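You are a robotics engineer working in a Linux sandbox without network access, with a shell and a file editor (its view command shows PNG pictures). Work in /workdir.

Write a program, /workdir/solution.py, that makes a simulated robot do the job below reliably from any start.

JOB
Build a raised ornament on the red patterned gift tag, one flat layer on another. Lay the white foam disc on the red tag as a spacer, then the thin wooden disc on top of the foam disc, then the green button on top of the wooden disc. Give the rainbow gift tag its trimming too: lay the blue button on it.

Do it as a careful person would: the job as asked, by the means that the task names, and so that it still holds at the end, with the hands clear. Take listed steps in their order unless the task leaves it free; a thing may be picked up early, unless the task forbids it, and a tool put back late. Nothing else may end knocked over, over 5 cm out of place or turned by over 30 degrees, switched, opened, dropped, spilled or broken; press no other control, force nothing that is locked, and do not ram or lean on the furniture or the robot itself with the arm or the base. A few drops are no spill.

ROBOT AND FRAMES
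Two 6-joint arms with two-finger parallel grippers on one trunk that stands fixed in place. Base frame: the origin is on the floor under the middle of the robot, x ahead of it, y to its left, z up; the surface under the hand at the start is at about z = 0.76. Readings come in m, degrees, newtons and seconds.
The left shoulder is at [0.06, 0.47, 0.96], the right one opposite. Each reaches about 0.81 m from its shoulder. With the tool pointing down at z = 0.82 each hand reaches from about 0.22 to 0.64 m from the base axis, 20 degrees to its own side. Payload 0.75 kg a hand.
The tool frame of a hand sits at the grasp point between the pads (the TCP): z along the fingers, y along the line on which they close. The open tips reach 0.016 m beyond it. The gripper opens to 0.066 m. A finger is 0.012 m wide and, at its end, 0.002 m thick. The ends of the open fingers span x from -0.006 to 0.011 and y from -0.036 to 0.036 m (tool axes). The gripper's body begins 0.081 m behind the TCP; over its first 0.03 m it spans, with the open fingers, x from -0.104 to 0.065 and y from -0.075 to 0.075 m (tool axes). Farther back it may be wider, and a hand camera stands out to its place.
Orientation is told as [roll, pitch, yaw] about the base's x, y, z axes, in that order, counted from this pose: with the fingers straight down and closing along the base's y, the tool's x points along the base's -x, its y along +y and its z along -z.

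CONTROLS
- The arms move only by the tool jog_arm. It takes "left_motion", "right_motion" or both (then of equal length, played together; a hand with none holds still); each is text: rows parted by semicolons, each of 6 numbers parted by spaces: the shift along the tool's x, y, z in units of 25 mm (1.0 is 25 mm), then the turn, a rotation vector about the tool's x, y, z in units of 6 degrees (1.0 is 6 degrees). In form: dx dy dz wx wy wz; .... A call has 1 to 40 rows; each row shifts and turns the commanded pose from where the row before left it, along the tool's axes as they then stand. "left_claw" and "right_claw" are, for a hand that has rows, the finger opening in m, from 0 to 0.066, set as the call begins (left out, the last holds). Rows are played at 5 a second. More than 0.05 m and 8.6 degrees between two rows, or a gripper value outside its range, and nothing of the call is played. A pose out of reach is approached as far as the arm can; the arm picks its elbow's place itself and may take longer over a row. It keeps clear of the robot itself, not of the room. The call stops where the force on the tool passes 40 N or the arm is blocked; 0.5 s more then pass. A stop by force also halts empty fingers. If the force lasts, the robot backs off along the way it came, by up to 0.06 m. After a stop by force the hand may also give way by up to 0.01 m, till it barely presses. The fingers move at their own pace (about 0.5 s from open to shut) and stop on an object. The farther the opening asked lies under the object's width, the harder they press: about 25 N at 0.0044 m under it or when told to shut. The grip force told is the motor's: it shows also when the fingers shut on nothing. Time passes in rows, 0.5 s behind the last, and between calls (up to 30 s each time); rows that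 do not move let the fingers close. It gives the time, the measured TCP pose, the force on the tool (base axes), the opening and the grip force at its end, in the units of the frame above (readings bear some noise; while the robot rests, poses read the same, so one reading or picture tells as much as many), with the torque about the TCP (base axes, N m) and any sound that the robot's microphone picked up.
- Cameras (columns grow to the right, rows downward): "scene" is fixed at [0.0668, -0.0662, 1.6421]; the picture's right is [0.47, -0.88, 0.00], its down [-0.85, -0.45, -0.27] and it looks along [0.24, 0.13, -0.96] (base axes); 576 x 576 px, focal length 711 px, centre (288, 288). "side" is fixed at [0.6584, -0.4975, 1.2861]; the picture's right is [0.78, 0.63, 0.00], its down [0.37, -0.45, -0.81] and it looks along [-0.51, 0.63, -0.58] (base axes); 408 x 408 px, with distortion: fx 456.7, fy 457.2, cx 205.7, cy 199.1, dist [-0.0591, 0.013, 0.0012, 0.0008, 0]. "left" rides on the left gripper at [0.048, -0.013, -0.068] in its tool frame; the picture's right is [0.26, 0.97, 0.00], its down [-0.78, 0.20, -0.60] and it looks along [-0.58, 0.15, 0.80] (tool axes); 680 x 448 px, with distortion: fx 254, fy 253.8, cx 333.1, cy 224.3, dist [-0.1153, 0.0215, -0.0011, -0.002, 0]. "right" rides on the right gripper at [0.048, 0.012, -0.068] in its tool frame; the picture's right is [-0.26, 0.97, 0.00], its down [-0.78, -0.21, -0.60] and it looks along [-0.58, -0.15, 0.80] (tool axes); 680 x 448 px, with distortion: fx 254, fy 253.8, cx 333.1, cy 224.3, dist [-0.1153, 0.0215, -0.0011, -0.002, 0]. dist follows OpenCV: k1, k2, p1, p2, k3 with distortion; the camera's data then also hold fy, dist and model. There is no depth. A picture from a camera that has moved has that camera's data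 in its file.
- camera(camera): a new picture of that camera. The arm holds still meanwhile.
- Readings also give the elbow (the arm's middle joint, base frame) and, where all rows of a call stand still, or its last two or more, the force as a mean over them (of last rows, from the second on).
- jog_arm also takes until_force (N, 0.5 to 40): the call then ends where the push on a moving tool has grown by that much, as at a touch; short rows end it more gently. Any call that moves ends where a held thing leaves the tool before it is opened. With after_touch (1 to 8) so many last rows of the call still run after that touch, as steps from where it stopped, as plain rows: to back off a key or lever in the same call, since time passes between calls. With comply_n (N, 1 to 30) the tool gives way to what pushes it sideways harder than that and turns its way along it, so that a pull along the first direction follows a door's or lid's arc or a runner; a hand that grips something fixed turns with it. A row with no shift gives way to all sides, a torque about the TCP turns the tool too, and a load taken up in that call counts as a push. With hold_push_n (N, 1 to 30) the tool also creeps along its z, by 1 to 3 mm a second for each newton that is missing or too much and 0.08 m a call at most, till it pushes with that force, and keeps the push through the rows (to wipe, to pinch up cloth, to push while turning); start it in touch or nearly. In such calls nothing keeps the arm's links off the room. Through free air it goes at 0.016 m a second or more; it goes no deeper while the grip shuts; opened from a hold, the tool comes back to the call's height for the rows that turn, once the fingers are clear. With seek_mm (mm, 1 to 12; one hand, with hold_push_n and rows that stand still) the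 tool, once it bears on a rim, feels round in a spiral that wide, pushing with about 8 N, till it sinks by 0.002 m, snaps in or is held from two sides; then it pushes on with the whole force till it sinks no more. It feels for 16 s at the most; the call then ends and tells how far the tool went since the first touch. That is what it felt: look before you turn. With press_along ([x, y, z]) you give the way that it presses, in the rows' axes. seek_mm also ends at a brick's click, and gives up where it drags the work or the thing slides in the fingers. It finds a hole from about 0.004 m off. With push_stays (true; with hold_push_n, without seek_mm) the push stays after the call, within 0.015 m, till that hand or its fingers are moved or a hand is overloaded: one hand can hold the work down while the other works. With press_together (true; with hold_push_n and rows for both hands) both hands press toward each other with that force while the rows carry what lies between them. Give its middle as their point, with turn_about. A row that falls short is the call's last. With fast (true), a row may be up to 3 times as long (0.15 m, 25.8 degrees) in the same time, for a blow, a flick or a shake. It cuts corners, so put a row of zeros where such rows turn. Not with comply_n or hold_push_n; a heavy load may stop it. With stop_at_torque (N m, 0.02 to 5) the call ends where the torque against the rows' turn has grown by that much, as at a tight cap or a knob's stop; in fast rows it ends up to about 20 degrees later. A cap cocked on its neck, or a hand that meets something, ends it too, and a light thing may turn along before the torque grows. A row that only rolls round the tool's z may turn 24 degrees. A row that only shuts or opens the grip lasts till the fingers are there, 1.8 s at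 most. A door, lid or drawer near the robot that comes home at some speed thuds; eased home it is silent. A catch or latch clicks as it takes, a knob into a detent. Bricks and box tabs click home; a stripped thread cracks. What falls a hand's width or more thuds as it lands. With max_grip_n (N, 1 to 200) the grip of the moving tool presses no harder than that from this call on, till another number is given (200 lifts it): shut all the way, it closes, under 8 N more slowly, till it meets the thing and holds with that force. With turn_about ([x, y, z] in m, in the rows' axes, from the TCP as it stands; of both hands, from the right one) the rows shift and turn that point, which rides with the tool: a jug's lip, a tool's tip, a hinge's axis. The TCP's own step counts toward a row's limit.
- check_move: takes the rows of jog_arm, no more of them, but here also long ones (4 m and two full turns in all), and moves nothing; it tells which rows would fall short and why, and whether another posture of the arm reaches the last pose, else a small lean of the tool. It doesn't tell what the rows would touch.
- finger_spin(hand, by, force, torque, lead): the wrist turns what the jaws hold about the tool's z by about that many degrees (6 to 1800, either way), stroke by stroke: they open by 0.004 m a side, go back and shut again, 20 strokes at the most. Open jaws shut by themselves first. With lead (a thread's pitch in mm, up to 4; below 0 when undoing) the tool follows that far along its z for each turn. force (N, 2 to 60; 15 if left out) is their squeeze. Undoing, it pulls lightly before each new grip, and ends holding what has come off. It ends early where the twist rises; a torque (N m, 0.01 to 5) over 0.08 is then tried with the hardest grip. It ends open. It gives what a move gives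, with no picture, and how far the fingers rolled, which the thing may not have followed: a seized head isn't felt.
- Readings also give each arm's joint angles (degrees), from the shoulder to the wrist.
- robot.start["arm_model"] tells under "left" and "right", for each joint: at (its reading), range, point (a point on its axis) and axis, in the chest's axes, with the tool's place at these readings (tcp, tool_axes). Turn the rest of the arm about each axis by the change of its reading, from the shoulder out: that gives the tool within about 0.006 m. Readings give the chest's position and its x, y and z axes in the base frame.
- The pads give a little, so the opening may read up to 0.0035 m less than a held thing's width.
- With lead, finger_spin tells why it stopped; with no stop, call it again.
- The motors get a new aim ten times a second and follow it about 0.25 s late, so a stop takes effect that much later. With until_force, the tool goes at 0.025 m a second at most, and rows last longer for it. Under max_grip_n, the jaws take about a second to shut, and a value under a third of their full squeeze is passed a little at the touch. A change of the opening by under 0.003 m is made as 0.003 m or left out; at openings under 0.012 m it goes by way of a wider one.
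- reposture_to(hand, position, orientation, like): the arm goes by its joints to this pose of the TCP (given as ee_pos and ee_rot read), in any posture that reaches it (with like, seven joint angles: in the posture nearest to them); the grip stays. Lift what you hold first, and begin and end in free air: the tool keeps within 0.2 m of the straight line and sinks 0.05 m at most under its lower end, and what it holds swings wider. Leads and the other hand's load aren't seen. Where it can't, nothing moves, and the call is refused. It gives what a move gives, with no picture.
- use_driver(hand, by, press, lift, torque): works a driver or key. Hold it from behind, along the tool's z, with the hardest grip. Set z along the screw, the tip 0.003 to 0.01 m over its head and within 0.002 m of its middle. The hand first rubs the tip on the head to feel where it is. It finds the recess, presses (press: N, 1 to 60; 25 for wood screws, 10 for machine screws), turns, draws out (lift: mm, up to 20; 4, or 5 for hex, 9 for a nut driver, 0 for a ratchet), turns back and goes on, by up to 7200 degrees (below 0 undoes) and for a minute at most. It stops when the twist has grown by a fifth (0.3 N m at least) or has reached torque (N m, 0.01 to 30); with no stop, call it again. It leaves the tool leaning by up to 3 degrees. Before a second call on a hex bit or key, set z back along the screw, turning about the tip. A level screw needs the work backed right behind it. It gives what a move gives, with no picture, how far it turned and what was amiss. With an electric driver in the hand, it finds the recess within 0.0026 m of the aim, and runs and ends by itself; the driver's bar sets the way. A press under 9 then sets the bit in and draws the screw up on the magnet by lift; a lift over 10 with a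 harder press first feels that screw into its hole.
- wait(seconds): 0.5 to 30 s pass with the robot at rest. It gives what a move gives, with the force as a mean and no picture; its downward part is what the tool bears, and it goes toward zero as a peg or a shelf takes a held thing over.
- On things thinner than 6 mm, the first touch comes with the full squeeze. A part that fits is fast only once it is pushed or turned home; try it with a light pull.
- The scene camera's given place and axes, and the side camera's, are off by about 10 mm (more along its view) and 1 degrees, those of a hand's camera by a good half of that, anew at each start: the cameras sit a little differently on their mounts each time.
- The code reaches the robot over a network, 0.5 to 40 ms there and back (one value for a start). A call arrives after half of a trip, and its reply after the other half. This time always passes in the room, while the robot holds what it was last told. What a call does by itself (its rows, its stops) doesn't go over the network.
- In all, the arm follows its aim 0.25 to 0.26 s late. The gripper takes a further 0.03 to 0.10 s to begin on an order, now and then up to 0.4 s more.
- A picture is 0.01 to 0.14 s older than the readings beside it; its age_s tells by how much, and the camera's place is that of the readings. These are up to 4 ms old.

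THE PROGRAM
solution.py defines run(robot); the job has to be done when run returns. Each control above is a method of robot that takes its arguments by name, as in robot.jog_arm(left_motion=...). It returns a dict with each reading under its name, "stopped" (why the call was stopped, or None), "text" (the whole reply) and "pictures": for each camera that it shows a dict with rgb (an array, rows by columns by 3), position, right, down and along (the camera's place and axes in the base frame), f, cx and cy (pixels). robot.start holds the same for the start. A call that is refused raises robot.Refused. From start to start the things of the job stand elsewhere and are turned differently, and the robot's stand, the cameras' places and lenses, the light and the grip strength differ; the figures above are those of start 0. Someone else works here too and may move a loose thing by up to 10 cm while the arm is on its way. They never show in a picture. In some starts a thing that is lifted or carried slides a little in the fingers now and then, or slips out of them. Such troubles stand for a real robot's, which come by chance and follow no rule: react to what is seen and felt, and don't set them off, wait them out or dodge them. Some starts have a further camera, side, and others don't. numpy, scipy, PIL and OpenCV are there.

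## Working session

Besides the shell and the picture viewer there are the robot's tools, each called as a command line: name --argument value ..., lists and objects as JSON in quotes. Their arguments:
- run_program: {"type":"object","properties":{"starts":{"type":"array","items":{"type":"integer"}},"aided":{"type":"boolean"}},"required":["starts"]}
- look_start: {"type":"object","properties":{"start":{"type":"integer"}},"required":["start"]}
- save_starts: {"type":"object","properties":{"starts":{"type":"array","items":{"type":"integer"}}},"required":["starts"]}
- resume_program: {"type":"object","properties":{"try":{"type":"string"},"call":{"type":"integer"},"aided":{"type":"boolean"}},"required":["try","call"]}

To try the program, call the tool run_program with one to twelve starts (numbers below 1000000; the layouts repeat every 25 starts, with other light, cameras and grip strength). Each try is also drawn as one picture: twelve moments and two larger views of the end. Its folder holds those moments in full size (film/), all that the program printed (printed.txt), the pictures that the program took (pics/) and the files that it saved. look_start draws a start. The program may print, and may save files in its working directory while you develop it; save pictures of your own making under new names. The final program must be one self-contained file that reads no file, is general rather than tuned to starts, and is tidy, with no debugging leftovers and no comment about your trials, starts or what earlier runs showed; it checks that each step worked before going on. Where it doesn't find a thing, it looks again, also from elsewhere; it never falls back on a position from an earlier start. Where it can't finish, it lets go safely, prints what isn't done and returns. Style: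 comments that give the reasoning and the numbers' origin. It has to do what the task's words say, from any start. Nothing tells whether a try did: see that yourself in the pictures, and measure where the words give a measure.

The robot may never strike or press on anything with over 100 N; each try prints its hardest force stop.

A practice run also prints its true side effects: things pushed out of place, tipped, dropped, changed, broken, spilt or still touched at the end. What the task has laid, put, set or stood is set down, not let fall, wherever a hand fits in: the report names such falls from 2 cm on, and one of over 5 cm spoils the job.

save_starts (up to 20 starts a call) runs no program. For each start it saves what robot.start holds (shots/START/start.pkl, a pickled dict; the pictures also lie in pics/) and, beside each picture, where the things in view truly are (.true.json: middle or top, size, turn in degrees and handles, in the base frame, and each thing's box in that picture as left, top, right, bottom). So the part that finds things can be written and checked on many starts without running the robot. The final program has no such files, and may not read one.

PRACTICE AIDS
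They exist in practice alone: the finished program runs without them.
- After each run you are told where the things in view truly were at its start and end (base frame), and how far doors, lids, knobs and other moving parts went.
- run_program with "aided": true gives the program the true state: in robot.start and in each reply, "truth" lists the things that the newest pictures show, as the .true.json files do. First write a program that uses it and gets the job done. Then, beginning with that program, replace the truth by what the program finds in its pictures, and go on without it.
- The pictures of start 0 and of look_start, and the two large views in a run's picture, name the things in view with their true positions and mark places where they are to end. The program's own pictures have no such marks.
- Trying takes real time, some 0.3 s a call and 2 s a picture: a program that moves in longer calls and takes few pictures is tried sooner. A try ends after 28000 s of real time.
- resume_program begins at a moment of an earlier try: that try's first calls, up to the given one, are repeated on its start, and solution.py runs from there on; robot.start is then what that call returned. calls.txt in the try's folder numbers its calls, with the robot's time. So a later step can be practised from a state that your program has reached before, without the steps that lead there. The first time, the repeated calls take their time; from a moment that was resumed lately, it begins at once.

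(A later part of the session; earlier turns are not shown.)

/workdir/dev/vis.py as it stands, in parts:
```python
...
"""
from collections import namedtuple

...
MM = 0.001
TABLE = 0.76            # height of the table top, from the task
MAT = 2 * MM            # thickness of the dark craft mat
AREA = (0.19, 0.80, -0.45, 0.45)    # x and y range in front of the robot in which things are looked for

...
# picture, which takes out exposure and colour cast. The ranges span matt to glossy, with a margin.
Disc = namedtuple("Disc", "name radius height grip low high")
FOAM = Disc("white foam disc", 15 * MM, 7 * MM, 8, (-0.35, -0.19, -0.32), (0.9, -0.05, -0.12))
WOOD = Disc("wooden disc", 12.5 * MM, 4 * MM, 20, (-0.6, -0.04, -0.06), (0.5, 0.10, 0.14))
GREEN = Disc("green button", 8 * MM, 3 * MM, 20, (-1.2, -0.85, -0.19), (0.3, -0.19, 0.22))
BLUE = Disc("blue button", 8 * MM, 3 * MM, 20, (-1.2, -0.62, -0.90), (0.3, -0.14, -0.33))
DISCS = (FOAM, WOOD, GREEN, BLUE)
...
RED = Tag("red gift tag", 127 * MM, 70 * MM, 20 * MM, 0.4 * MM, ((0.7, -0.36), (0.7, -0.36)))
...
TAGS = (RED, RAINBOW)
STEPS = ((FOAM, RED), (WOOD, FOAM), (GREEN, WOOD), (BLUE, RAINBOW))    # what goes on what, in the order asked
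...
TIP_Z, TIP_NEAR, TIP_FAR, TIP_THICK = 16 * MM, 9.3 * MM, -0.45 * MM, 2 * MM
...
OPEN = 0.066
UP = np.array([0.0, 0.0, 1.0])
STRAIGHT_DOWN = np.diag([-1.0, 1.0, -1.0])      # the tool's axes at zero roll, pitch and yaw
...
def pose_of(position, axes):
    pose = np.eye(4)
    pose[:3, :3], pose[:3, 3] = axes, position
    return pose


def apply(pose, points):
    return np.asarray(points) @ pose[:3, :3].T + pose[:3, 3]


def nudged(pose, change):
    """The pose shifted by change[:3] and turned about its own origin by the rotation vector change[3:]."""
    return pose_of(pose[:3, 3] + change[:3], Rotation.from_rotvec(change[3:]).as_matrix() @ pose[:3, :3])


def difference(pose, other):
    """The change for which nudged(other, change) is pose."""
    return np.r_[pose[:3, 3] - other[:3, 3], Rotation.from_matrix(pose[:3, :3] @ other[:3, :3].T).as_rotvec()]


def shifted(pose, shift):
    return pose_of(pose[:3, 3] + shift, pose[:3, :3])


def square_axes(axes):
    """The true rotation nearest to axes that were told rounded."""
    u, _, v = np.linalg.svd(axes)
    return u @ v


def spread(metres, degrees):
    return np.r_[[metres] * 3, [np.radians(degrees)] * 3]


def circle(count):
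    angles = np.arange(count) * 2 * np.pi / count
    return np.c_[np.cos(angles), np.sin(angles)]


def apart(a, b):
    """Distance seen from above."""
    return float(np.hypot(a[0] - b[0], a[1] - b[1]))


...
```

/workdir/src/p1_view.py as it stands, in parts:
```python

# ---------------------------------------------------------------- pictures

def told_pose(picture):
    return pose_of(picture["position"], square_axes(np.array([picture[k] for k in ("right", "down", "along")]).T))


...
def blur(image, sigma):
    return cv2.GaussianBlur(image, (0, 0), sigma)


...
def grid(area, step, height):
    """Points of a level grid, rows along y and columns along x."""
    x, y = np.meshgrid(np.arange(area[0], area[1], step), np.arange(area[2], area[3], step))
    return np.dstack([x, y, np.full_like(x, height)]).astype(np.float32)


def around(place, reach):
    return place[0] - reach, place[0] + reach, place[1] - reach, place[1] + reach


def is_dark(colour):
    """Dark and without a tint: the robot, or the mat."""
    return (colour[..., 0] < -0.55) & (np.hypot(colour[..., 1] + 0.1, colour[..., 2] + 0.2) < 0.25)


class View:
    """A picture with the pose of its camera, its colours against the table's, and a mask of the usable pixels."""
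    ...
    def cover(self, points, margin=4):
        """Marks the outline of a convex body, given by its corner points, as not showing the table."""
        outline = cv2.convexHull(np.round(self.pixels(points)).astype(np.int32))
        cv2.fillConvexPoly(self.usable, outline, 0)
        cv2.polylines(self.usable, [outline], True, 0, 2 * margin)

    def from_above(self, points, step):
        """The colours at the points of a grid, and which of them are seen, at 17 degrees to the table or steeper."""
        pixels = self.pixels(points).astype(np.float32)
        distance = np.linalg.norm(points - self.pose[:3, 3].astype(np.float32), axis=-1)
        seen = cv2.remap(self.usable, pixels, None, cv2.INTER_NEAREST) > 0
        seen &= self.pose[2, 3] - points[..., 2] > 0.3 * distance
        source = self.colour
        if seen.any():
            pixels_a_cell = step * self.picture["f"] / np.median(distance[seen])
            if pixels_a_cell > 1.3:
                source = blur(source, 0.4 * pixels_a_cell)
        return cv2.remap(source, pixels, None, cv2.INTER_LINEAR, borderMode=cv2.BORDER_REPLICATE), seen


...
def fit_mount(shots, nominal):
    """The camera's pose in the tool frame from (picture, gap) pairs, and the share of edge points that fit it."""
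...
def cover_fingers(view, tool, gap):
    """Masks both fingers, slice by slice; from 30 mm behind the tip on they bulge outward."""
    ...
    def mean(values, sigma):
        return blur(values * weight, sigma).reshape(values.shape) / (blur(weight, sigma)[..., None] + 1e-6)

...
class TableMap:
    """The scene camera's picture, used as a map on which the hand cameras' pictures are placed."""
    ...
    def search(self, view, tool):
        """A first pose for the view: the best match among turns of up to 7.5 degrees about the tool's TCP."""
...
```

```bash
cd /workdir; cat > src/p2_find.py <<'E'


# ---------------------------------------------------------------- finding the things

EDGE_WEIGHTS = np.array([1.0, 2.5, 2.5], np.float32)       # tints differ less than brightness, and shadows spare them


def has_colour(colour, disc):
    return ((colour >= disc.low) & (colour <= disc.high)).all(-1)


def find_disc(view, disc, area, foot=TABLE, avoid=()):
    """The likeliest middle of a disc that rests at height foot, to about 1 mm, and a score from 0 to 1.

    A place scores if it has the disc's colour just inside the rim, and a step to another colour (for wood on
    wood: to the shadow at its foot) nearly all round.
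    """
    step = MM
    pad = int(disc.radius / step) + 5
    points = grid(np.array(area) + np.array([-1, 1, -1, 1]) * pad * step, step, foot + disc.height)
    colour, seen = view.from_above(points, step)
    colour = blur(colour, 0.7)
    fits = has_colour(colour, disc) & seen
    ring = np.zeros((2 * pad + 1,) * 2, np.float32)
    cv2.circle(ring, (pad, pad), int(round(disc.radius / step)) - 3, 1, 2)
    likely = cv2.filter2D(fits.astype(np.float32), -1, ring / ring.sum()) > 0.6
    for place in avoid:
        likely &= np.linalg.norm(points[..., :2] - place[:2], axis=-1) > disc.radius
    cells = np.argwhere(likely[pad:-pad, pad:-pad]) + pad

    def on_circle(image, middles, radius):
        offsets = np.round(circle(24) * radius / step).astype(int)
        return image[middles[:, :1] + offsets[:, 1], middles[:, 1:] + offsets[:, 0]]

    best = (None, 0.0)
    for first in range(0, len(cells), 20000):
        middles = cells[first:first + 20000]
        inside, outside = disc.radius - 1.6 * MM, disc.radius + 1.6 * MM
        fall = (on_circle(colour, middles, inside) - on_circle(colour, middles, outside)) * EDGE_WEIGHTS
        edge = np.tanh(np.maximum(fall[..., 0] / disc.rim, np.hypot(fall[..., 1], fall[..., 2]) / 0.4))
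        edge *= on_circle(seen, middles, outside) & on_circle(fits, middles, disc.radius - 3 * MM)
        # The weaker half of the rim decides, so that corners between other things don't pass.
        score = 0.7 * np.sort(edge, axis=1)[:, 3:15].mean(1) + 0.3 * edge.mean(1)
        if score.max() > best[1]:
            best = (np.r_[points[tuple(middles[score.argmax()])][:2], foot].astype(float), float(score.max()))
    return best


def fit_disc(view, disc, guess, reach):
    """The middle of a disc's foot from a close view, which may show only a part of it, and a score from 0 to 1.

    The top rim and the visible half of the foot rim are laid where the colour changes most across them.
    """
    step = 0.25 * MM
    camera = view.pose[:3, 3]
    points = grid(around(guess, disc.radius + reach + 1.5 * disc.height + 3 * MM), step, guess[2] + disc.height)
    colour, seen = view.from_above(points, step)
    colour = blur(colour, 0.4 * MM / step)
    slope_y, slope_x = np.gradient(colour * EDGE_WEIGHTS, step / MM, axis=(0, 1))
    normals = circle(48)
    top = guess[:2] + normals * disc.radius * 0.98          # the edges are slightly rounded
    facing = normals @ (camera[:2] - guess[:2]) > 0.3 * apart(camera, guess)
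    # Seen in the plane of the top, the foot lies a little nearer to the camera.
    foot = top[facing] + (camera[:2] - top[facing]) * disc.height / (camera[2] - guess[2])
    normals = np.r_[normals, normals[facing]]
    shifts = np.argwhere(np.ones((2 * int(reach / step) + 1,) * 2)) - int(reach / step)

    def at(image, places):
        cells = np.round((places - points[0, 0, :2]) / step).astype(int) + shifts[:, None]
        return image[np.clip(cells[..., 1], 0, image.shape[0] - 1), np.clip(cells[..., 0], 0, image.shape[1] - 1)]

    rim, inside = np.r_[top, foot], top - circle(48) * 1.3 * MM
    strength = np.linalg.norm(at(slope_x, rim) * normals[:, :1] + at(slope_y, rim) * normals[:, 1:], axis=-1)
    shown, shown_inside = at(seen, rim), at(seen, inside)
    # Hidden parts count neither way, but a quarter of the rim has to show.
    score = (strength / (strength + 0.15) * shown).sum(1) / np.maximum(shown.sum(1), len(rim) / 4)
    coloured = (at(has_colour(colour, disc), inside) & shown_inside).sum(1) / np.maximum(shown_inside.sum(1), 1)
    score *= np.minimum(1, 0.2 + 1.2 * coloured)
    return guess + np.r_[shifts[score.argmax()] * step, 0], float(score.max())


def tag_picture(tag, turn, step):
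    """The tints of a tag seen from above, with zeros round it."""
    half = int(0.56 * np.hypot(tag.length, tag.width) / step)
    offsets = np.dstack(np.meshgrid(*[np.arange(-half, half + 1) * step] * 2))
    stations = ((np.arange(len(tag.tints)) + 0.5) / len(tag.tints) - 0.5) * tag.length
    along = offsets @ heading(turn)[:2]
    tints = np.dstack([np.interp(along, stations, channel) for channel in np.array(tag.tints).T])
    return (tints * (beyond_tag(tag, turn, offsets) < 0)[..., None]).astype(np.float32)


def beyond_tag(tag, turn, offsets):
    """How far outside a tag's outline the points at these offsets from its middle lie."""
    along = offsets @ heading(turn)[:2]
    across = abs(offsets @ heading(turn + np.pi / 2)[:2]) - tag.width / 2
    corner = (along - tag.length / 2 + across + tag.cut) / np.sqrt(2)
    return np.max([abs(along) - tag.length / 2, across, corner], axis=0)


def find_tag(views, tag, known=None):
    """A tag's middle and turn from views that may each show a part, and a score: the share of it that is seen right.

    A part alone may fit in several ways, so the known middle and turn are kept if they fit nearly as well.
    """
    step = 2 * MM
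    points = grid(np.array(AREA) + (-0.08, 0, 0, 0), step, TABLE)
    total = np.zeros(points.shape[:2] + (2,), np.float32)
    count = np.zeros(points.shape[:2], np.float32)
    for view in views:
        colour, seen = view.from_above(points, step)
        seen &= ~is_dark(colour)                            # an arm is in the way
        if tag is not RED:
            seen &= colour[..., 1] < 0.42                   # the red tag would pass for a very strong pink
        total += colour[..., 1:] * seen[..., None]
        count += seen
    evidence = np.dstack([total / np.maximum(count, 1)[..., None], np.minimum(count, 1)])

    def gains(turn):
        """By how much the tag explains the tints better than bare table does, for each place of its middle."""
        tints = tag_picture(tag, turn, step)
        energy = (tints ** 2).sum(2)
        gain = cv2.matchTemplate(evidence, np.dstack([2 * tints, -energy]), cv2.TM_CCORR) / energy.sum()
        return np.pad(gain, len(tints) // 2)

    best = (None, 0.0, 0.0)
    for turn in np.radians(np.arange(0, 360, 5)):
        gain = gains(turn)
        if gain.max() > best[2]:
            best = (points.reshape(-1, 3)[gain.argmax()].astype(float), turn, float(gain.max()))
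    if known is not None:
        column, row = np.round((known[0] - points[0, 0])[:2] / step).astype(int)
        gain = float(gains(known[1])[row, column])
        if gain > 0.93 * best[2]:
            best = (*known, gain)
    return best
E
python3 - <<'E'
s=open('/workdir/src/p0_head.py').read()
s=s.replace('''Disc = namedtuple("Disc", "name radius height grip low high")''','''Disc = namedtuple("Disc", "name radius height grip rim low high")''')
s=s.replace('7 * MM, 8, (','7 * MM, 8, 0.4, (').replace('4 * MM, 20, (','4 * MM, 20, 0.1, (').replace('3 * MM, 20, (','3 * MM, 20, 0.6, (')
s=s.replace('''def apart(a, b):''','''def heading(yaw):
    return np.array([np.cos(yaw), np.sin(yaw), 0.0])


def apart(a, b):''')
open('/workdir/src/p0_head.py','w').write(s)
E
cat > src/p3_arm.py <<'E'


# ---------------------------------------------------------------- an arm

JOINTS = [0, 1, 3, 4, 5, 6]         # the readings list a seventh joint, which is fixed
# Friction holds each joint about this far behind its command, whichever way it moves (shoulder to wrist).
FRICTION = np.radians([0.22, 1.1, 0.4, 0.28, 0.42, 0.25])
# The last stretch to an exact pose: wider than the friction's play, and with the signs of a move downward.
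RUN_UP = np.radians([0.9, 3.2, 1.5, 1.2, -2.0, 0.9])
ROW_SHIFT, ROW_TURN = 25 * MM, np.radians(6)                # the units of jog_arm
WRIST = 0.2                         # from the TCP back to where the wrist's axes meet
REACH = 0.59                        # from the shoulder to the wrist, with the elbow still bent by 33 degrees


class Trouble(Exception):
    """A step can't go on as it was planned."""


def pointing(yaw, tilt=0.0):
    """Tool axes with the fingers leaning by tilt toward the direction yaw, and closing level across it."""
    return Rotation.from_euler("ZY", [yaw, -tilt]).as_matrix() @ STRAIGHT_DOWN


def between(start, goal, parts):
    change = difference(goal, start)
    return [nudged(start, change * part) for part in parts]


class Arm:
    """Moves one arm to where it is truly wanted, in spite of its friction and of the offset of its readings."""

    def __init__(self, robot, side):
        self.robot, self.side = robot, side
        self.outward = 1 if side == "left" else -1
        model, chest = robot.start["arm_model"][side], np.array(robot.start["chest position"])
        self.zero = np.radians(model["at"])[JOINTS]
        self.axes = np.array(model["axis"])[JOINTS]
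        self.axes /= np.linalg.norm(self.axes, axis=1, keepdims=True)
        self.pivots = np.array(model["point"])[JOINTS] + chest
        self.shoulder = self.pivots[1]
        self.home = pose_of(np.array(model["tcp"]) + chest, square_axes(np.array(model["tool_axes"]).T))
        self.note(robot.start)
        self.command = self.reading
        self.offset = np.zeros(6)           # from the read pose to the true one
        self.sag = np.zeros(6)              # command less reading at which the joints are slack
        self.mount = None                   # the camera's pose in the tool frame
        self.held = None                    # the middle of the held disc's foot in the tool frame

    @property
    def tool(self):
        return nudged(self.reading, self.offset)

    def note(self, reply):
        def told(name):
            return np.array(reply[f"{self.side}_{name}"], float)

        self.reading = pose_of(told("ee_pos"),
                               Rotation.from_euler("xyz", told("ee_rot"), degrees=True).as_matrix() @ STRAIGHT_DOWN)
        self.angles = self.solve(self.reading, np.radians(told("joint angles"))[JOINTS])
        self.gap, self.force = float(told("finger_gap")), told("wrist_force")

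    def forward(self, angles):
        """The tool's pose at these joint angles, and how it changes with each."""
        chain, axes, pivots = np.eye(4), [], []
        for axis, pivot, turn in zip(self.axes, self.pivots, angles - self.zero):
            axes.append(chain[:3, :3] @ axis)
            pivots.append(apply(chain, pivot))
            rotation = cv2.Rodrigues(axis * turn)[0]
            chain = chain @ pose_of(pivot - rotation @ pivot, rotation)
        pose = chain @ self.home
        return pose, np.c_[np.cross(axes, pose[:3, 3] - pivots), axes].T

    def solve(self, pose, angles):
        for _ in range(15):
            now, slopes = self.forward(angles)
            change = np.linalg.solve(slopes.T @ slopes + 1e-5 * np.eye(6), slopes.T @ difference(pose, now))
            angles = angles + np.clip(change, -0.3, 0.3)
            angles[2] = max(angles[2], np.radians(15))      # the elbow is never put straight
            if abs(change).max() < 1e-5:
                break
        return angles

    def stretch(self, pose):
        """How far from the shoulder the wrist is when the tool has this pose."""
        return np.linalg.norm(apply(nudged(pose, -self.offset), [0, 0, -WRIST]) - self.shoulder)

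    def play(self, poses, claw=None, **options):
        """Leads the commanded pose through the poses, within jog_arm's limits for a row and for a call."""
        rows = []
        for pose in poses:
            change = difference(pose, self.command)
            count = int(max(np.linalg.norm(change[:3]) / 0.045, np.linalg.norm(change[3:]) / np.radians(8))) + 1
            for part in between(self.command, pose, np.arange(1, count + 1) / count):
                row = difference(part, self.command).reshape(2, 3) @ self.command[:3, :3] / [[ROW_SHIFT], [ROW_TURN]]
                rows.append(" ".join(f"{value:.5f}" for value in row.ravel()))
                self.command = part
        if claw is not None:
            options[f"{self.side}_claw"] = claw
        for first in range(0, len(rows), 40):
            reply = self.robot.jog_arm(**{f"{self.side}_motion": ";".join(rows[first:first + 40])}, **options)
            self.note(reply)
            if reply["stopped"]:
                self.command = self.reading
                raise Trouble(reply["stopped"])

    def aim(self, aims, **options):
        self.play([self.forward(angles + self.sag)[0] for angles in aims], **options)

    def travel(self, goal, pace=30 * MM, **options):
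        """A straight move, good to a few millimetres: each joint is commanded ahead by its friction."""
        goal = nudged(goal, -self.offset)
        change = difference(goal, self.reading)
        size = max(np.linalg.norm(change[:3]) / pace, np.linalg.norm(change[3:]) / np.radians(7))
        parts = np.linspace(0, 1, int(1.5 * size) + 3)[1:]
        aims, angles = [], self.angles
        for pose in between(self.reading, goal, parts ** 2 * (3 - 2 * parts)):      # eased at both ends
            before, angles = angles, self.solve(pose, angles)
            aims.append(angles + FRICTION * np.tanh((angles - before) / np.radians(0.03)))
        self.aim(aims + [aims[-1], angles], **options)

    def rise_to(self, height, **options):
        for _ in range(3):
            if self.tool[2, 3] > height - 3 * MM:
                break
            self.travel(shifted(self.tool, (height - self.tool[2, 3]) * UP), **options)

    def arrive(self, goal):
        """Gets to the goal within a millimetre. Friction repeats if every joint comes the same way each time, so
        the miss of one short run-up is made good in the next."""
        goal = nudged(goal, -self.offset)
        angles = self.solve(goal, self.angles)
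        for tolerance in np.linspace(0.6, 1.6, 7):
            self.aim([angles + np.sign(RUN_UP) * FRICTION - RUN_UP * part for part in (1, 1, 0.6, 0.3, 0.1, 0)])
            self.sag += 0.7 * (angles - self.angles)
            miss = difference(self.reading, goal)
            roll = miss[3:] @ goal[:3, 0]       # it would set one fingertip higher than the other
            if max(np.hypot(*miss[:2]) / MM, abs(miss[2]) / (4 * MM), abs(roll) / np.radians(0.6)) < tolerance:
                return
        raise Trouble("the arm doesn't get to its pose")

    def sink(self, depth):
        self.play([shifted(self.command, -depth * UP)])

    def feel_down(self, height, beyond):
        """Goes on from arrive() to a touch that is expected with the TCP at that height; tells whether it came.

        On the way the force reads the friction, steady to 1 N, and a touch adds about 2.5 N for each millimetre.
        """
        forces = [self.force[2]]
        self.sink(max(0.0, self.tool[2, 3] - height - 3 * MM))
        heights = [self.tool[2, 3]]
        while heights[-1] > height - beyond:
            forces.append(self.force[2])
            self.sink(1.1 * MM)
            heights.append(self.tool[2, 3])
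            pushes = self.force[2] - np.median(forces) > 2.5 and heights[-2] - heights[-1] < 0.6 * MM
            if pushes or (len(heights) > 4 and heights[-5] - heights[-1] < 0.8 * MM):
                return True
        return False

    def ease_off(self):
        """Takes the push off. With the command 3 mm up, still within the friction, the tool creeps just clear."""
        slack = self.forward(self.angles + self.sag)[0]
        self.play([shifted(slack, 3 * MM * UP)] * 8)

    def set_fingers(self, opening, force=200):
        self.play([self.command], claw=opening, max_grip_n=force)
E
cat > src/p4_job.py <<'E'


# ---------------------------------------------------------------- the job

CLEAR = TABLE + 0.10                # TCP height at which an empty hand travels
MARGIN = 5 * MM                     # between each open finger and the disc that it is to take
CENTRED = 3 * MM                    # a disc this near to the middle of the one below counts as on top of it
Grip = namedtuple("Grip", "cost arm tilt pick_yaw lay_yaw")


def grip_pose(place, yaw, tilt):
    """The tool's pose on a disc at that place: the fingertips' lowest corner is level with the disc's foot.

    The more the fingers lean, the nearer to that corner the disc must be, or the tips' edge would pass over it.
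    """
    axes = pointing(yaw, tilt)
    lead = np.interp(tilt, np.radians([0, 15, 30]), [4.9, 2.7, 1.5]) * MM
    return pose_of(place - lead * heading(yaw) - axes @ [TIP_NEAR, 0, TIP_Z], axes)


def cylinder(disc, foot):
    rim = np.c_[circle(16) * disc.radius, np.zeros(16)] + foot
    return np.r_[rim, rim + disc.height * UP]


class Job:
    def __init__(self, robot):
        self.robot = robot
        self.arms = [Arm(robot, side) for side in ("left", "right")]
        self.map = None
        self.places = {}                    # the middle of each found thing's foot
        self.turns = {}                     # the direction of each found tag's cut end
        self.laid = set()                   # the discs that were set down, and seen, where they belong
        self.decoys = {disc: [] for disc in DISCS}      # places where a close look didn't bear out the disc
        self.bias = 0.0                     # by how much the table is felt higher than it is seen

    # ---- seeing

    def picture(self, camera):
        return self.robot.camera(camera=camera)["pictures"][camera]

    def scene_view(self):
        view = View(self.picture("scene"))
        view.pose = self.map.view.pose
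        return view

    @staticmethod
    def hand_view(arm, picture, tool, gap):
        view = View(picture)
        view.pose = tool @ arm.mount
        cover_fingers(view, tool, gap)
        return view

    def calibrate(self):
        """Finds each hand camera's place on its hand, each arm's offset and the scene camera's true pose.

        Three pictures a hand, at three heights and openings: the known rise between them gives the map its scale.
        """
        for arm in self.arms:
            self.park(arm)
        self.map = TableMap(View(self.picture("scene")))
        told = self.map.view.pose
        views, takes = [], []

        def doubts(poses):
            parts, last_arm, last_offset = [difference(poses[-1], told) / spread(15 * MM, 1.2)], None, None
            for pose, (arm, reading) in zip(poses, takes):
                offset = difference(pose @ np.linalg.inv(arm.mount), reading)
                parts.append((offset - last_offset) / spread(MM, 0.5) if arm is last_arm else offset / spread(8 * MM, 4))
                last_arm, last_offset = arm, offset
            return np.concatenate(parts)

        for arm in self.arms:
            shots = []
            for height, opening in ((0.17, OPEN), (0.12, 0.048), (0.07, 0.03)):
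                goal = pose_of([0.33, 0.26 * arm.outward, TABLE + height], pointing(-1.0 * arm.outward))
                arm.travel(goal, claw=opening)
                shots.append((self.picture(arm.side), arm.reading, arm.gap))
            self.park(arm)
            nominal = np.linalg.inv(shots[0][1]) @ told_pose(shots[0][0])
            arm.mount, share = fit_mount([(picture, gap) for picture, _, gap in shots], nominal)
            for picture, reading, gap in shots:
                views.append(self.hand_view(arm, picture, nudged(reading, arm.offset), gap))
                takes.append((arm, reading))
                if picture is shots[0][0]:
                    self.map.search(views[-1], reading)
                likeness = self.map.place(views, doubts)
                arm.offset = difference(views[-1].pose @ np.linalg.inv(arm.mount), reading)
            log('cal', arm.side, share, likeness, show(difference(arm.mount, nominal)), show(arm.offset), show(difference(self.map.view.pose, told)))

    def look(self, arm):
        """A picture from the hand, placed on the map, which also brings the arm's offset up to date."""
        view = self.hand_view(arm, self.picture(arm.side), arm.tool, arm.gap)
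        expected, scene, to_tool = view.pose, self.map.view.pose, np.linalg.inv(arm.mount)

        def doubts(poses):
            return np.r_[difference(poses[0] @ to_tool, arm.tool) / spread(3 * MM, 1),
                         difference(poses[1], scene) / spread(1e-3 * MM, 1e-4)]

        likeness = self.map.place([view], doubts)[0]
        if likeness > 0.35:
            arm.offset = difference(view.pose @ to_tool, arm.reading)
        else:
            view.pose = expected
        log('look', arm.side, round(likeness, 2), show(arm.offset))
        return view

    def locate(self, thing, views):
        """Looks for a thing in the views, first where it was last, and notes its place; tells whether it is found."""
        last = self.places.pop(thing, None)
        if thing in TAGS:
            place, turn, score = find_tag(views, thing, None if last is None else (last, self.turns[thing]))
            log('locate', thing.name, place, np.degrees(turn), round(score, 2))
            if score > 0.4:
                self.places[thing], self.turns[thing] = place, turn
            return score > 0.4
        if last is not None:
            for view in views:
                score = find_disc(view, thing, around(last, 2 * MM), last[2])[1]
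                log('still', thing.name, round(score, 2))
                if score > 0.4:
                    self.places[thing] = last
                    return True
        finds = [(*find_disc(view, thing, DISC_AREA, avoid=self.decoys[thing]), view) for view in views]
        place, score, view = max(finds, key=lambda find: find[1])
        log('locate', thing.name, place, round(score, 2))
        if score > 0.4:
            # It was sought on the table; if it lies on something, it is that much up the line of sight.
            ray = view.pose[:3, 3] - place
            self.places[thing] = place + ray / ray[2] * (self.level_at(place, thing) - place[2])
        return score > 0.4

    def measure(self, disc, view, reach=3 * MM):
        """Refines a disc's place from a close view, in which others may hide it in part; tells whether it is there."""
        for other in DISCS:
            if other is not disc and other in self.places:
                if self.places[other][2] > self.places[disc][2] + disc.height / 2:
                    view = view.without(cylinder(other, self.places[other]))
        place, score = fit_disc(view, disc, self.places[disc], reach)
        log('measure', disc.name, place, ((place - self.places[disc]) / MM).round(1), round(score, 2))
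        if score > 0.35:
            self.places[disc] = place
        return score > 0.35

    def survey(self):
        """With both hands out of the way, finds all things anew and checks that what was laid still lies right."""
        for arm in self.arms:
            self.park(arm)
        self.map.view = self.scene_view()
        before = dict(self.places)
        for thing in TAGS + DISCS[::-1]:
            rider = self.rider(thing)
            if rider and apart(self.places[rider], before[rider]) < CENTRED:
                continue                    # it is hidden under a disc that hasn't moved
            if not self.locate(thing, [self.map.view]) and rider:
                self.places[thing] = np.r_[self.places[rider][:2], self.level_at(self.places[rider], thing)]
        for disc, base in STEPS:
            if not self.rests_on(disc, base):
                self.laid.discard(disc)

    def look_around(self, thing):
        """Looks for a thing that the scene camera doesn't show from three places with each hand."""
        for arm in self.arms:
            views = []
            for x, y, yaw in ((0.28, 0.33, -0.5), (0.42, 0.22, -1.9), (0.33, 0.08, -0.7)):
                arm.travel(pose_of([x, y * arm.outward, TABLE + 0.15], pointing(yaw * arm.outward)))
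                views.append(self.look(arm))
            self.park(arm)
            if self.locate(thing, views + [self.map.view]):
                return
        if thing in DISCS:
            self.decoys[thing].clear()
        raise Trouble(f"the {thing.name} isn't found")

    # ---- what lies where

    def outside(self, thing, points):
        """How far outside a thing's outline the points lie, seen from above."""
        offsets = np.asarray(points)[..., :2] - self.places[thing][:2]
        if thing in TAGS:
            return beyond_tag(thing, self.turns[thing], offsets)
        return np.linalg.norm(offsets, axis=-1) - thing.radius

    def top(self, thing):
        return self.places[thing][2] + thing.height

    def level_at(self, place, disc):
        """The height at which the disc rests at that place: on the table, on a tag or on a disc laid before it."""
        earlier = [thing for thing in TAGS + DISCS[:DISCS.index(disc)] if thing in self.places]
        return max([TABLE] + [self.top(thing) for thing in earlier if self.outside(thing, place) < 0])

    def rider(self, thing):
        """The disc that was laid on this disc, if any."""
        riders = [disc for disc, base in STEPS if base is thing and disc in self.laid and disc in self.places]
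        return riders[0] if riders and thing in DISCS else None

    def rests_on(self, disc, base):
        if disc not in self.places or base not in self.places:
            return False
        if base in TAGS:
            return self.outside(base, self.places[disc]) < 8 * MM - base.width / 2      # near its middle line
        return apart(self.places[disc], self.places[base]) < CENTRED

    def spot_on(self, base, disc):
        """The middle of the base's top; on a tag, the nearest place along it that no stray disc is in the way of."""
        middle = self.places[base] + base.height * UP
        if base in TAGS:
            strays = [other for other in DISCS if other in self.places and other not in self.laid | {disc}]
            for shift in (0, 10, -10, 20, -20, 28, -28):
                spot = middle + shift * MM * heading(self.turns[base])
                if all(self.outside(other, spot) > disc.radius + 2 * MM for other in strays):
                    return spot
        return middle

    # ---- planning

    def best_yaw(self, arm, disc, place, tilt):
        """The cost and the direction of the best grip on a disc at that place; the cost is endless if out of reach."""
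        straight = np.arctan2(*(place - arm.shoulder)[1::-1])
        # The ground that the fingers sweep, with their flare up to the foam's height.
        sweep = np.array([(x * MM, side * (disc.radius + y * MM), TIP_Z)
                          for x in (-3, 1, 5, 9, 12) for y in (0, 3, 6, 9) for side in (-1, 1)])
        best = (np.inf, straight)
        for turn in np.radians(np.arange(-90, 91, 7.5)):
            pose = grip_pose(place, straight + turn, tilt)
            stretch = arm.stretch(shifted(pose, 0.03 * UP))
            if stretch > REACH:
                continue
            cost = 0.6 * abs(turn) + max(0.0, stretch - 0.565) / 0.025      # a stretched arm is less exact
            for other in self.places:
                if other is not disc and self.top(other) > place[2] + 0.2 * MM and self.outside(other, place) > 0:
                    lack = max(0.0, 1 - self.outside(other, apply(pose, sweep)).min() / (4 * MM))
                    cost += 4 * lack ** 2 if other in DISCS else 0.5 * min(lack, 4)     # tags can be stood on
            best = min(best, (cost, straight + turn))
        return best

    def plan(self, disc, start, end):
        """The best arm and lean for a move. Far places need a lean, and a disc must be laid with the one it had."""
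        grips = []
        for arm in self.arms:
            for tilt in np.radians(np.arange(0, 33, 4)):
                (first, pick_yaw), (second, lay_yaw) = (self.best_yaw(arm, disc, place, tilt) for place in (start, end))
                grips.append(Grip(first + second + np.degrees(tilt) / 10 + (tilt / 0.35) ** 4, arm, tilt, pick_yaw, lay_yaw))
        return min(grips, key=lambda grip: grip.cost)

    def relay(self, disc, end, direct):
        """A free place in the middle over which two moves cost less than the direct one, with the first's grip."""
        spots = grid((0.27, 0.46, -0.09, 0.091), 0.03, TABLE).reshape(-1, 3).astype(float)
        room = np.min([self.outside(other, spots) for other in self.places], axis=0)
        best = (direct.cost, end, direct)
        for spot in spots[np.argsort(np.linalg.norm(spots[:, :2] - (0.3, 0), axis=1) + (room < disc.radius + 0.01))[:4]]:
            first, second = self.plan(disc, self.places[disc], spot), self.plan(disc, spot, end)
            if first.cost + second.cost + 2 < best[0]:
                best = (first.cost + second.cost + 2, spot, first)
        return best[1:]

    # ---- acting

    def park(self, arm):
        """Takes a hand up and to its own side, out of the scene camera's sight of the things."""
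        place = np.array([0.36, 0.43 * arm.outward, TABLE + 0.19])
        if np.linalg.norm(arm.tool[:3, 3] - place) > 0.03:
            arm.rise_to(CLEAR)
            arm.travel(pose_of(place, pointing(0)), claw=OPEN)

    def check_hold(self, arm, disc):
        """The pads and the foam give a little, so the opening reads somewhat under the disc's width."""
        if not 1.1 * disc.radius < arm.gap < 2 * disc.radius + 3 * MM:
            raise Trouble(f"the {disc.name} isn't in the fingers")

    def pick(self, disc, grip):
        arm = grip.arm

        def pose(height):
            return shifted(grip_pose(self.places[disc], grip.pick_yaw, grip.tilt), (height + self.bias) * UP)

        arm.travel(pose(CLEAR - TABLE - TIP_Z))
        arm.travel(pose(0.04), claw=2 * (disc.radius + MARGIN))
        view = self.look(arm)
        place, score = find_disc(view, disc, around(self.places[disc], 0.012), self.places[disc][2])
        log('close', disc.name, round(score, 2))
        if score > 0.4:
            self.places[disc] = place
        if not ((score > 0.4 or self.rider(disc)) and self.measure(disc, view)):
            self.decoys[disc].append(self.places.pop(disc))
            raise Trouble(f"the {disc.name} isn't where it was seen")
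        for _ in range(3):
            arm.arrive(pose(disc.height + 7 * MM))
            if not self.measure(disc, self.look(arm)):
                raise Trouble(f"the {disc.name} has moved")
            if apart(arm.tool[:3, 3], pose(0)[:3, 3]) < 1.2 * MM:
                break
        # On another disc the open fingers may have nothing to touch, so there they stop at the height seen.
        on_disc = self.places[disc][2] > TABLE + 5 * MM
        felt = arm.feel_down(pose(0)[2, 3], -0.8 * MM if on_disc else 6 * MM)
        early = arm.tool[2, 3] - pose(0)[2, 3]
        log('felt', felt, round(early / MM, 2), show(difference(arm.tool, pose(0))))
        if early > disc.height - 0.5 * MM + 1.5 * MM:
            raise Trouble(f"the fingers came down on something beside the {disc.name}")
        if felt and self.places[disc][2] == TABLE:
            self.bias += 0.7 * np.clip(early, -2 * MM, 2 * MM)
        touch = arm.tool[2, 3]
        arm.ease_off()
        arm.set_fingers(0, disc.grip)
        log('grip', arm.gap, 'lifted', round((arm.tool[2, 3] - touch) / MM, 2), show(difference(arm.tool, pose(0))))
        self.check_hold(arm, disc)
        # The fingers have centred it between them.
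        arm.held = apply(np.linalg.inv(arm.tool), self.places[disc] + self.bias * UP) * (1, 0, 1)

    def carry(self, disc, arm, end, axes):
        """Takes the held disc over to above end, only 12 mm above what is in the way, so that a slip does no harm."""
        start = apply(arm.tool, arm.held)
        way = np.linspace(start, end, 30)
        tops = [self.top(other) for other in self.places if other is not disc and self.outside(other, way).min() < 0.04]
        height = max(tops + [end[2], self.places[disc][2]]) + 12 * MM
        arm.rise_to(arm.tool[2, 3] + height - start[2])
        self.check_hold(arm, disc)
        arm.travel(pose_of(np.r_[end[:2], height] - axes @ arm.held, axes), pace=20 * MM)
        self.check_hold(arm, disc)

    def watch_held(self, disc, arm):
        """A look from the hand, after which the held disc's place is where the hand takes it to be."""
        view = self.look(arm)
        self.check_hold(arm, disc)
        self.places[disc] = apply(arm.tool, arm.held)
        return view

    def lay(self, disc, base, end, grip):
        """Sets the held disc down on the base, or without one at end on the table."""
        arm, yaw = grip.arm, grip.lay_yaw
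        origin = self.places[disc]
        for _ in range(4):
            self.carry(disc, arm, end, pointing(yaw, grip.tilt))
            view = self.watch_held(disc, arm)
            if base is None or (base in DISCS and self.measure(base, view, 4 * MM)):
                break
            found = self.locate(base, [view.without(cylinder(disc, self.places[disc])), self.scene_view()])
            if found and apart(self.spot_on(base, disc), end) < 4 * MM:
                break
            cost, yaw = self.best_yaw(arm, disc, self.spot_on(base, disc), grip.tilt) if found else (np.inf, 0)
            if cost == np.inf:
                # Its base is gone or out of this grip's reach: the disc goes back, and all is planned anew.
                base, end, yaw = None, origin, grip.pick_yaw
            else:
                end = self.spot_on(base, disc)
        axes = pointing(yaw, grip.tilt)
        for _ in range(3):
            end = end if base is None else self.spot_on(base, disc)
            goal = pose_of(end + self.bias * UP - axes @ arm.held, axes)
            arm.arrive(shifted(goal, 8 * MM * UP))
            self.check_hold(arm, disc)
            felt = arm.feel_down(goal[2, 3], 6 * MM)
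            log('felt', felt, show(difference(arm.tool, goal)))
            arm.ease_off()
            # Now that its height is sure, the picture tells where it is, also if it has slid in the fingers.
            view = self.watch_held(disc, arm)
            self.places[disc][2] = end[2]
            self.measure(disc, view, 5 * MM)
            arm.held = apply(np.linalg.inv(arm.tool), self.places[disc] + self.bias * UP)
            log('off', ((self.places[disc] - end) / MM).round(1), (arm.held / MM).round(1))
            if apart(self.places[disc], end) < (1.3 * MM if base in DISCS else 4 * MM):
                break
            arm.rise_to(arm.tool[2, 3] + 10 * MM)
        else:
            pass
        self.let_go(arm)
        view = self.look(arm)
        if self.measure(disc, view, 5 * MM) and (base not in DISCS or self.measure(base, view)):
            if (disc, base) in STEPS and self.rests_on(disc, base):
                self.laid.add(disc)

    def let_go(self, arm):
        arm.set_fingers(min(arm.gap + 2 * MARGIN, OPEN))
        arm.held = None
        arm.rise_to(arm.tool[2, 3] + 0.03)

    def do(self, disc, base):
        for thing in (disc, base):
            if thing not in self.places:
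                self.look_around(thing)
        end = self.spot_on(base, disc)
        grip = self.plan(disc, self.places[disc], end)
        if grip.cost > 6:
            spot, grip = self.relay(disc, end, grip)
            if spot is not end:
                base, end = None, spot
        log('plan', disc.name, grip.arm.side, round(grip.cost, 1), np.degrees(grip[2:]), base and base.name)
        if grip.cost == np.inf:
            raise Trouble(f"the {disc.name} or its place is out of reach")
        self.pick(disc, grip)
        self.lay(disc, base, end, grip)

    def undone(self):
        return [(disc, base) for disc, base in STEPS if disc not in self.laid]


def run(robot):
    job = Job(robot)
    job.calibrate()
    job.survey()
    for _ in range(10):
        if not job.undone():
            break
        try:
            job.do(*job.undone()[0])
        except Trouble as trouble:
            print(f"Starting this step over: {trouble}")
            for arm in job.arms:
                if arm.tool[2, 3] < CLEAR:
                    job.let_go(arm)
        job.survey()
    for disc, base in job.undone():
        print(f"Not done: the {disc.name} doesn't lie on the {base.name}.")
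E
python3 - <<'E'
s=open('/workdir/src/p1_view.py').read()
s=s.replace('''    def from_above(self''','''    def without(self, points):
        """A copy of the view with that body covered."""
        view = copy.copy(self)
        view.usable = self.usable.copy()
        view.cover(points, 2)
        return view

    def from_above(self''')
open('/workdir/src/p1_view.py','w').write(s)
s=open('/workdir/src/p0_head.py').read()
s=s.replace('from collections import namedtuple','import copy\nfrom collections import namedtuple')
s=s.replace('''AREA = (0.19, 0.80, -0.45, 0.45)    # x and y range in front of the robot in which things are looked for''','''AREA = (0.19, 0.80, -0.45, 0.45)    # x and y range of the table that the scene camera shows
DISC_AREA = (0.20, 0.68, -0.38, 0.38)       # the part of it that the hands can work in''')
open('/workdir/src/p0_head.py','w').write(s)
E
cat > dev/tail.py <<'E'


# ======== dev tail
import pickle as _pk, time as _time
np.set_printoptions(precision=4, suppress=True, linewidth=200)
_N={"spare dauber foam":"foam","wooden disc":"wood","green button":"green","blue button":"blue","red gift tag":"red","rainbow gift tag":"rainbow"}
_S={'t':0,'n':0,'pics':0,'truth':{},'log':[]}
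def show(x): return np.r_[x[:3]*1000,np.degrees(x[3:6])].round(1)
def log(*a): print('%5.0f #%d p%d'%(_S['t'],_S['n'],_S['pics']),*a)
class _Rob:
    def __init__(s,r): s.r=r; s.start=r.start; s.Refused=r.Refused
    def __getattr__(s,k):
        f=getattr(s.r,k)
        def g(**kw):
            r=f(**kw);_S['n']+=1;_S['t']=r.get('t',_S['t'])
            if k=='camera':_S['pics']+=1
            _S['log'].append((k,kw,{a:b for a,b in r.items() if a not in('pictures','text','truth')}))
            if r.get('stopped'): log('STOPPED',r['stopped'])
            tr=r.get('truth')
            if tr and k=='camera':
                for t in (tr if isinstance(tr,list) else tr['things']):
                    if t['name'] in _N:
                        v=(tuple(t['centre']),t.get('tilt'))
                        if _S['truth'].get(t['name'])!=v: log('   TRUE',_N[t['name']],*v,t.get('yaw'))
                        _S['truth'][t['name']]=v
            return r
        return g
_view_init=View.__init__
_views=[]
def _vi(s,p):
    _view_init(s,p);_views.append((_S['pics'],s))
View.__init__=_vi
_run=run
def run(robot):
    t0=_time.process_time()
    try: _run(_Rob(robot))
    finally:
        _pk.dump({'log':_S['log'],'views':[(n,v.pose,{k:x for k,x in v.picture.items() if k!='rgb'},cv2.imencode('.png',v.picture['rgb'])[1],cv2.imencode('.png',v.usable)[1]) for n,v in _views]},open('log.pkl','wb'))
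        print('cpu %.0f s'%(_time.process_time()-t0))
E
cat > dev/build.sh <<'E'
cd /workdir; cat src/p0_head.py src/p1_view.py src/p2_find.py src/p3_arm.py src/p4_job.py > dev/vis.py; cat dev/vis.py dev/tail.py > solution.py; python3 -m py_compile solution.py
E
sh dev/build.sh
```

```text
(no output)
```

run_program --starts '[0]' --aided true

```text
start 0: the program ran to its end; ended at 390 s after 282 calls; force stops 0; side effects: pink foam was dropped, not set down; picture: runs/010_start0/film.png
truly, at the start (base frame, m): spare dauber foam middle [0.439, 0.065, 0.763], turned 106.0 degrees; red gift tag middle [0.298, -0.08, 0.76], turned -168.0 degrees; wooden disc middle [0.374, 0.045, 0.762], turned 102.0 degrees; green button middle [0.443, -0.172, 0.761], turned 140.0 degrees; blue button middle [0.458, 0.105, 0.761], turned 61.0 degrees; rainbow gift tag middle [0.324, 0.184, 0.761], turned -41.0 degrees; gem picker pen middle [0.561, -0.26, 0.765], turned 83.0 degrees; tweezer leg middle [0.571, -0.313, 0.764], turned to -0.0 degrees (shut 0.0, open 5.0); steel tweezers middle [0.562, -0.318, 0.764], turned 177.0 degrees; glue cap middle [0.665, -0.24, 0.77], turned -90.0 degrees; craft mat middle [0.665, 0.0, 0.761], turned -90.0 degrees; gold glitter word middle [0.72, -0.15, 0.763], turned -90.0 degrees; green blank tag middle [0.555, 0.462, 0.76], turned -96.0 degrees; craft glue bottle middle [0.724, -0.03, 0.774], turned -90.0 degrees; white blank tag middle [0.705, 0.268, 0.76], turned -87.0 degrees; gold gem box lid middle [0.673, -0.375, 0.776], turned to -0.0 degrees (shut 0.0, open 150.0)
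truly, at the end (base frame, m): spare dauber foam middle [0.3, -0.073, 0.764], turned 92.0 degrees; red gift tag middle [0.298, -0.081, 0.76], turned -168.0 degrees; wooden disc middle [0.3, -0.074, 0.769], turned 69.0 degrees; green button middle [0.302, -0.071, 0.773], turned 162.0 degrees; blue button middle [0.321, 0.186, 0.764], turned 56.0 degrees; rainbow gift tag middle [0.324, 0.184, 0.761], turned -41.0 degrees; green blank tag middle [0.555, 0.462, 0.76], turned -96.0 degrees; blue blank tag middle [0.56, 0.538, 0.76], turned -85.0 degrees; steel tweezers middle [0.562, -0.318, 0.764], turned 177.0 degrees; gem picker pen middle [0.561, -0.26, 0.765], turned 83.0 degrees; gold gem box lid middle [0.673, -0.375, 0.776], turned to -0.0 degrees (shut 0.0, open 150.0); gold gem box middle [0.675, -0.375, 0.768], turned -104.0 degrees; embossing folder lid middle [0.589, -0.704, 0.798], turned to -0.0 degrees (shut 0.0, open 115.0); press bed middle [0.59, -0.705, 0.791], slid to 0.0 (shut 0.0, open 0.21); brown blank tag middle [0.708, 0.418, 0.76], turned -88.0 degrees; cream blank tag middle [0.7, 0.342, 0.76], turned -94.0 degrees
truly, parts that move: tweezer leg turns from 0 (shut) to 5 (open) degrees: -0 at the start, -0 to -0 on the way, -0 at the end; gold gem box lid turns from 0 (shut) to 150 (open) degrees: -0 at the start, -0 to -0 on the way, -0 at the end; heat tool switch slides from 0 (shut) to 10 (open) mm: -0 at the start, -0 to -0 on the way, -0 at the end; embossing folder lid turns from 0 (shut) to 115 (open) degrees: -0 at the start, -0 to -0 on the way, -0 at the end; press bed slides from 0 (shut) to 210 (open) mm: 0 at the start, 0 to 0 on the way, 0 at the end; silver gem box lid turns from 0 (shut) to 150 (open) degrees: -0 at the start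, -0 to -0 on the way, -0 at the end
 -2.  0.] 0.78
  322 #230 p35 off [-1.4 -3.5  0. ] [ 3.8  0.7 13.3]
  330 #239 p35 felt True [ 0.3  0.8 -0.7  0.3 -0.5 -0. ]
  332 #241 p36    TRUE wood (0.3, -0.073, 0.767) 0 69.0
  332 #241 p36    TRUE green (0.301, -0.07, 0.77) 0 162.0
  332 #241 p36 look right 0.56 [-1.3 -3.7 -0.4 -0.7 -0.2 -3. ]
  332 #241 p36 measure green button [ 0.2972 -0.0741  0.7714] [0. 0. 0.] 0.85
  332 #241 p36 off [-0.7 -0.7  0. ] [ 3.8  0.7 13.2]
  335 #244 p37    TRUE foam (0.3, -0.073, 0.764) 0 92.0
  335 #244 p37    TRUE wood (0.3, -0.074, 0.769) 0 69.0
  335 #244 p37    TRUE green (0.302, -0.071, 0.773) 0 162.0
  335 #244 p37 look right 0.57 [-1.1 -3.6 -0.2 -0.8 -0.1 -3. ]
  335 #244 p37 measure green button [ 0.2989 -0.0749  0.7714] [ 1.7 -0.8  0. ] 0.87
  335 #244 p37 measure wooden disc [ 0.2971 -0.0764  0.7674] [-0.7 -3.   0. ] 0.55
  342 #247 p38 locate red gift tag [ 0.296 -0.084  0.76 ] 285.0 0.93
  342 #247 p38 locate rainbow gift tag [0.32  0.182 0.76 ] 50.0 1.06
  342 #247 p38 still blue button 0.99
  342 #247 p38 still green button 0.99
  342 #247 p38 plan blue button left 0.0 [  0.     -42.8861 -47.9041] rainbow gift tag
  350 #250 p39 look left 0.63 [ 1.5  5.4  0.5  1.4  3.3 -2.9]
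  350 #250 p39 close blue button 1.0
  350 #250 p39 measure blue button [0.4563 0.1027 0.76  ] [ 0.2 -0.3  0. ] 0.87
  357 #255 p40 look left 0.7 [ 1.7  5.7  0.7  1.5  3.4 -2.8]
  357 #255 p40 measure blue button [0.4565 0.103  0.76  ] [0.2 0.3 0. ] 0.87
  361 #260 p40 felt True -0.27 [ 0.4 -0.9 -0.3 -0.4  0.1  0. ]
  365 #262 p40 grip 0.0146 lifted 0.9 [ 0.9  1.3  0.8  0.3  0.2 -0.2]
  371 #266 p41    TRUE blue (0.325, 0.186, 0.778) 1 57.0
  371 #266 p41 look left 0.62 [ 0.9  7.4  0.1  1.8  2.8 -2.6]
  371 #267 p42 locate rainbow gift tag [0.32  0.182 0.76 ] 50.0 0.89
  379 #274 p42 felt True [-1.2  0.7 -1.4  0.1 -0.  -0.2]
  381 #276 p43    TRUE blue (0.321, 0.186, 0.764) 1 56.0
  381 #276 p43 look left 0.62 [ 1.1  7.1  0.3  1.8  2.9 -2.4]
  381 #276 p43 measure blue button [0.3181 0.1846 0.763 ] [ 0.2 -0.3  0. ] 0.8
  381 #276 p43 off [-1.9  2.6  0. ] [ 3.7  0.  16.2]
  384 #279 p44    TRUE blue (0.321, 0.186, 0.764) 0 56.0
  384 #279 p44 look left 0.62 [ 0.9  7.1  0.6  1.9  3.  -2.4]
  384 #279 p44 measure blue button [0.3181 0.1846 0.763 ] [0. 0. 0.] 0.82
  390 #282 p45 locate red gift tag [ 0.296 -0.084  0.76 ] 285.0 0.93
  390 #282 p45 locate rainbow gift tag [0.32  0.182 0.76 ] 50.0 1.09
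  390 #282 p45 still blue button 0.78
  390 #282 p45 still green button 0.99
cpu 42 s
```

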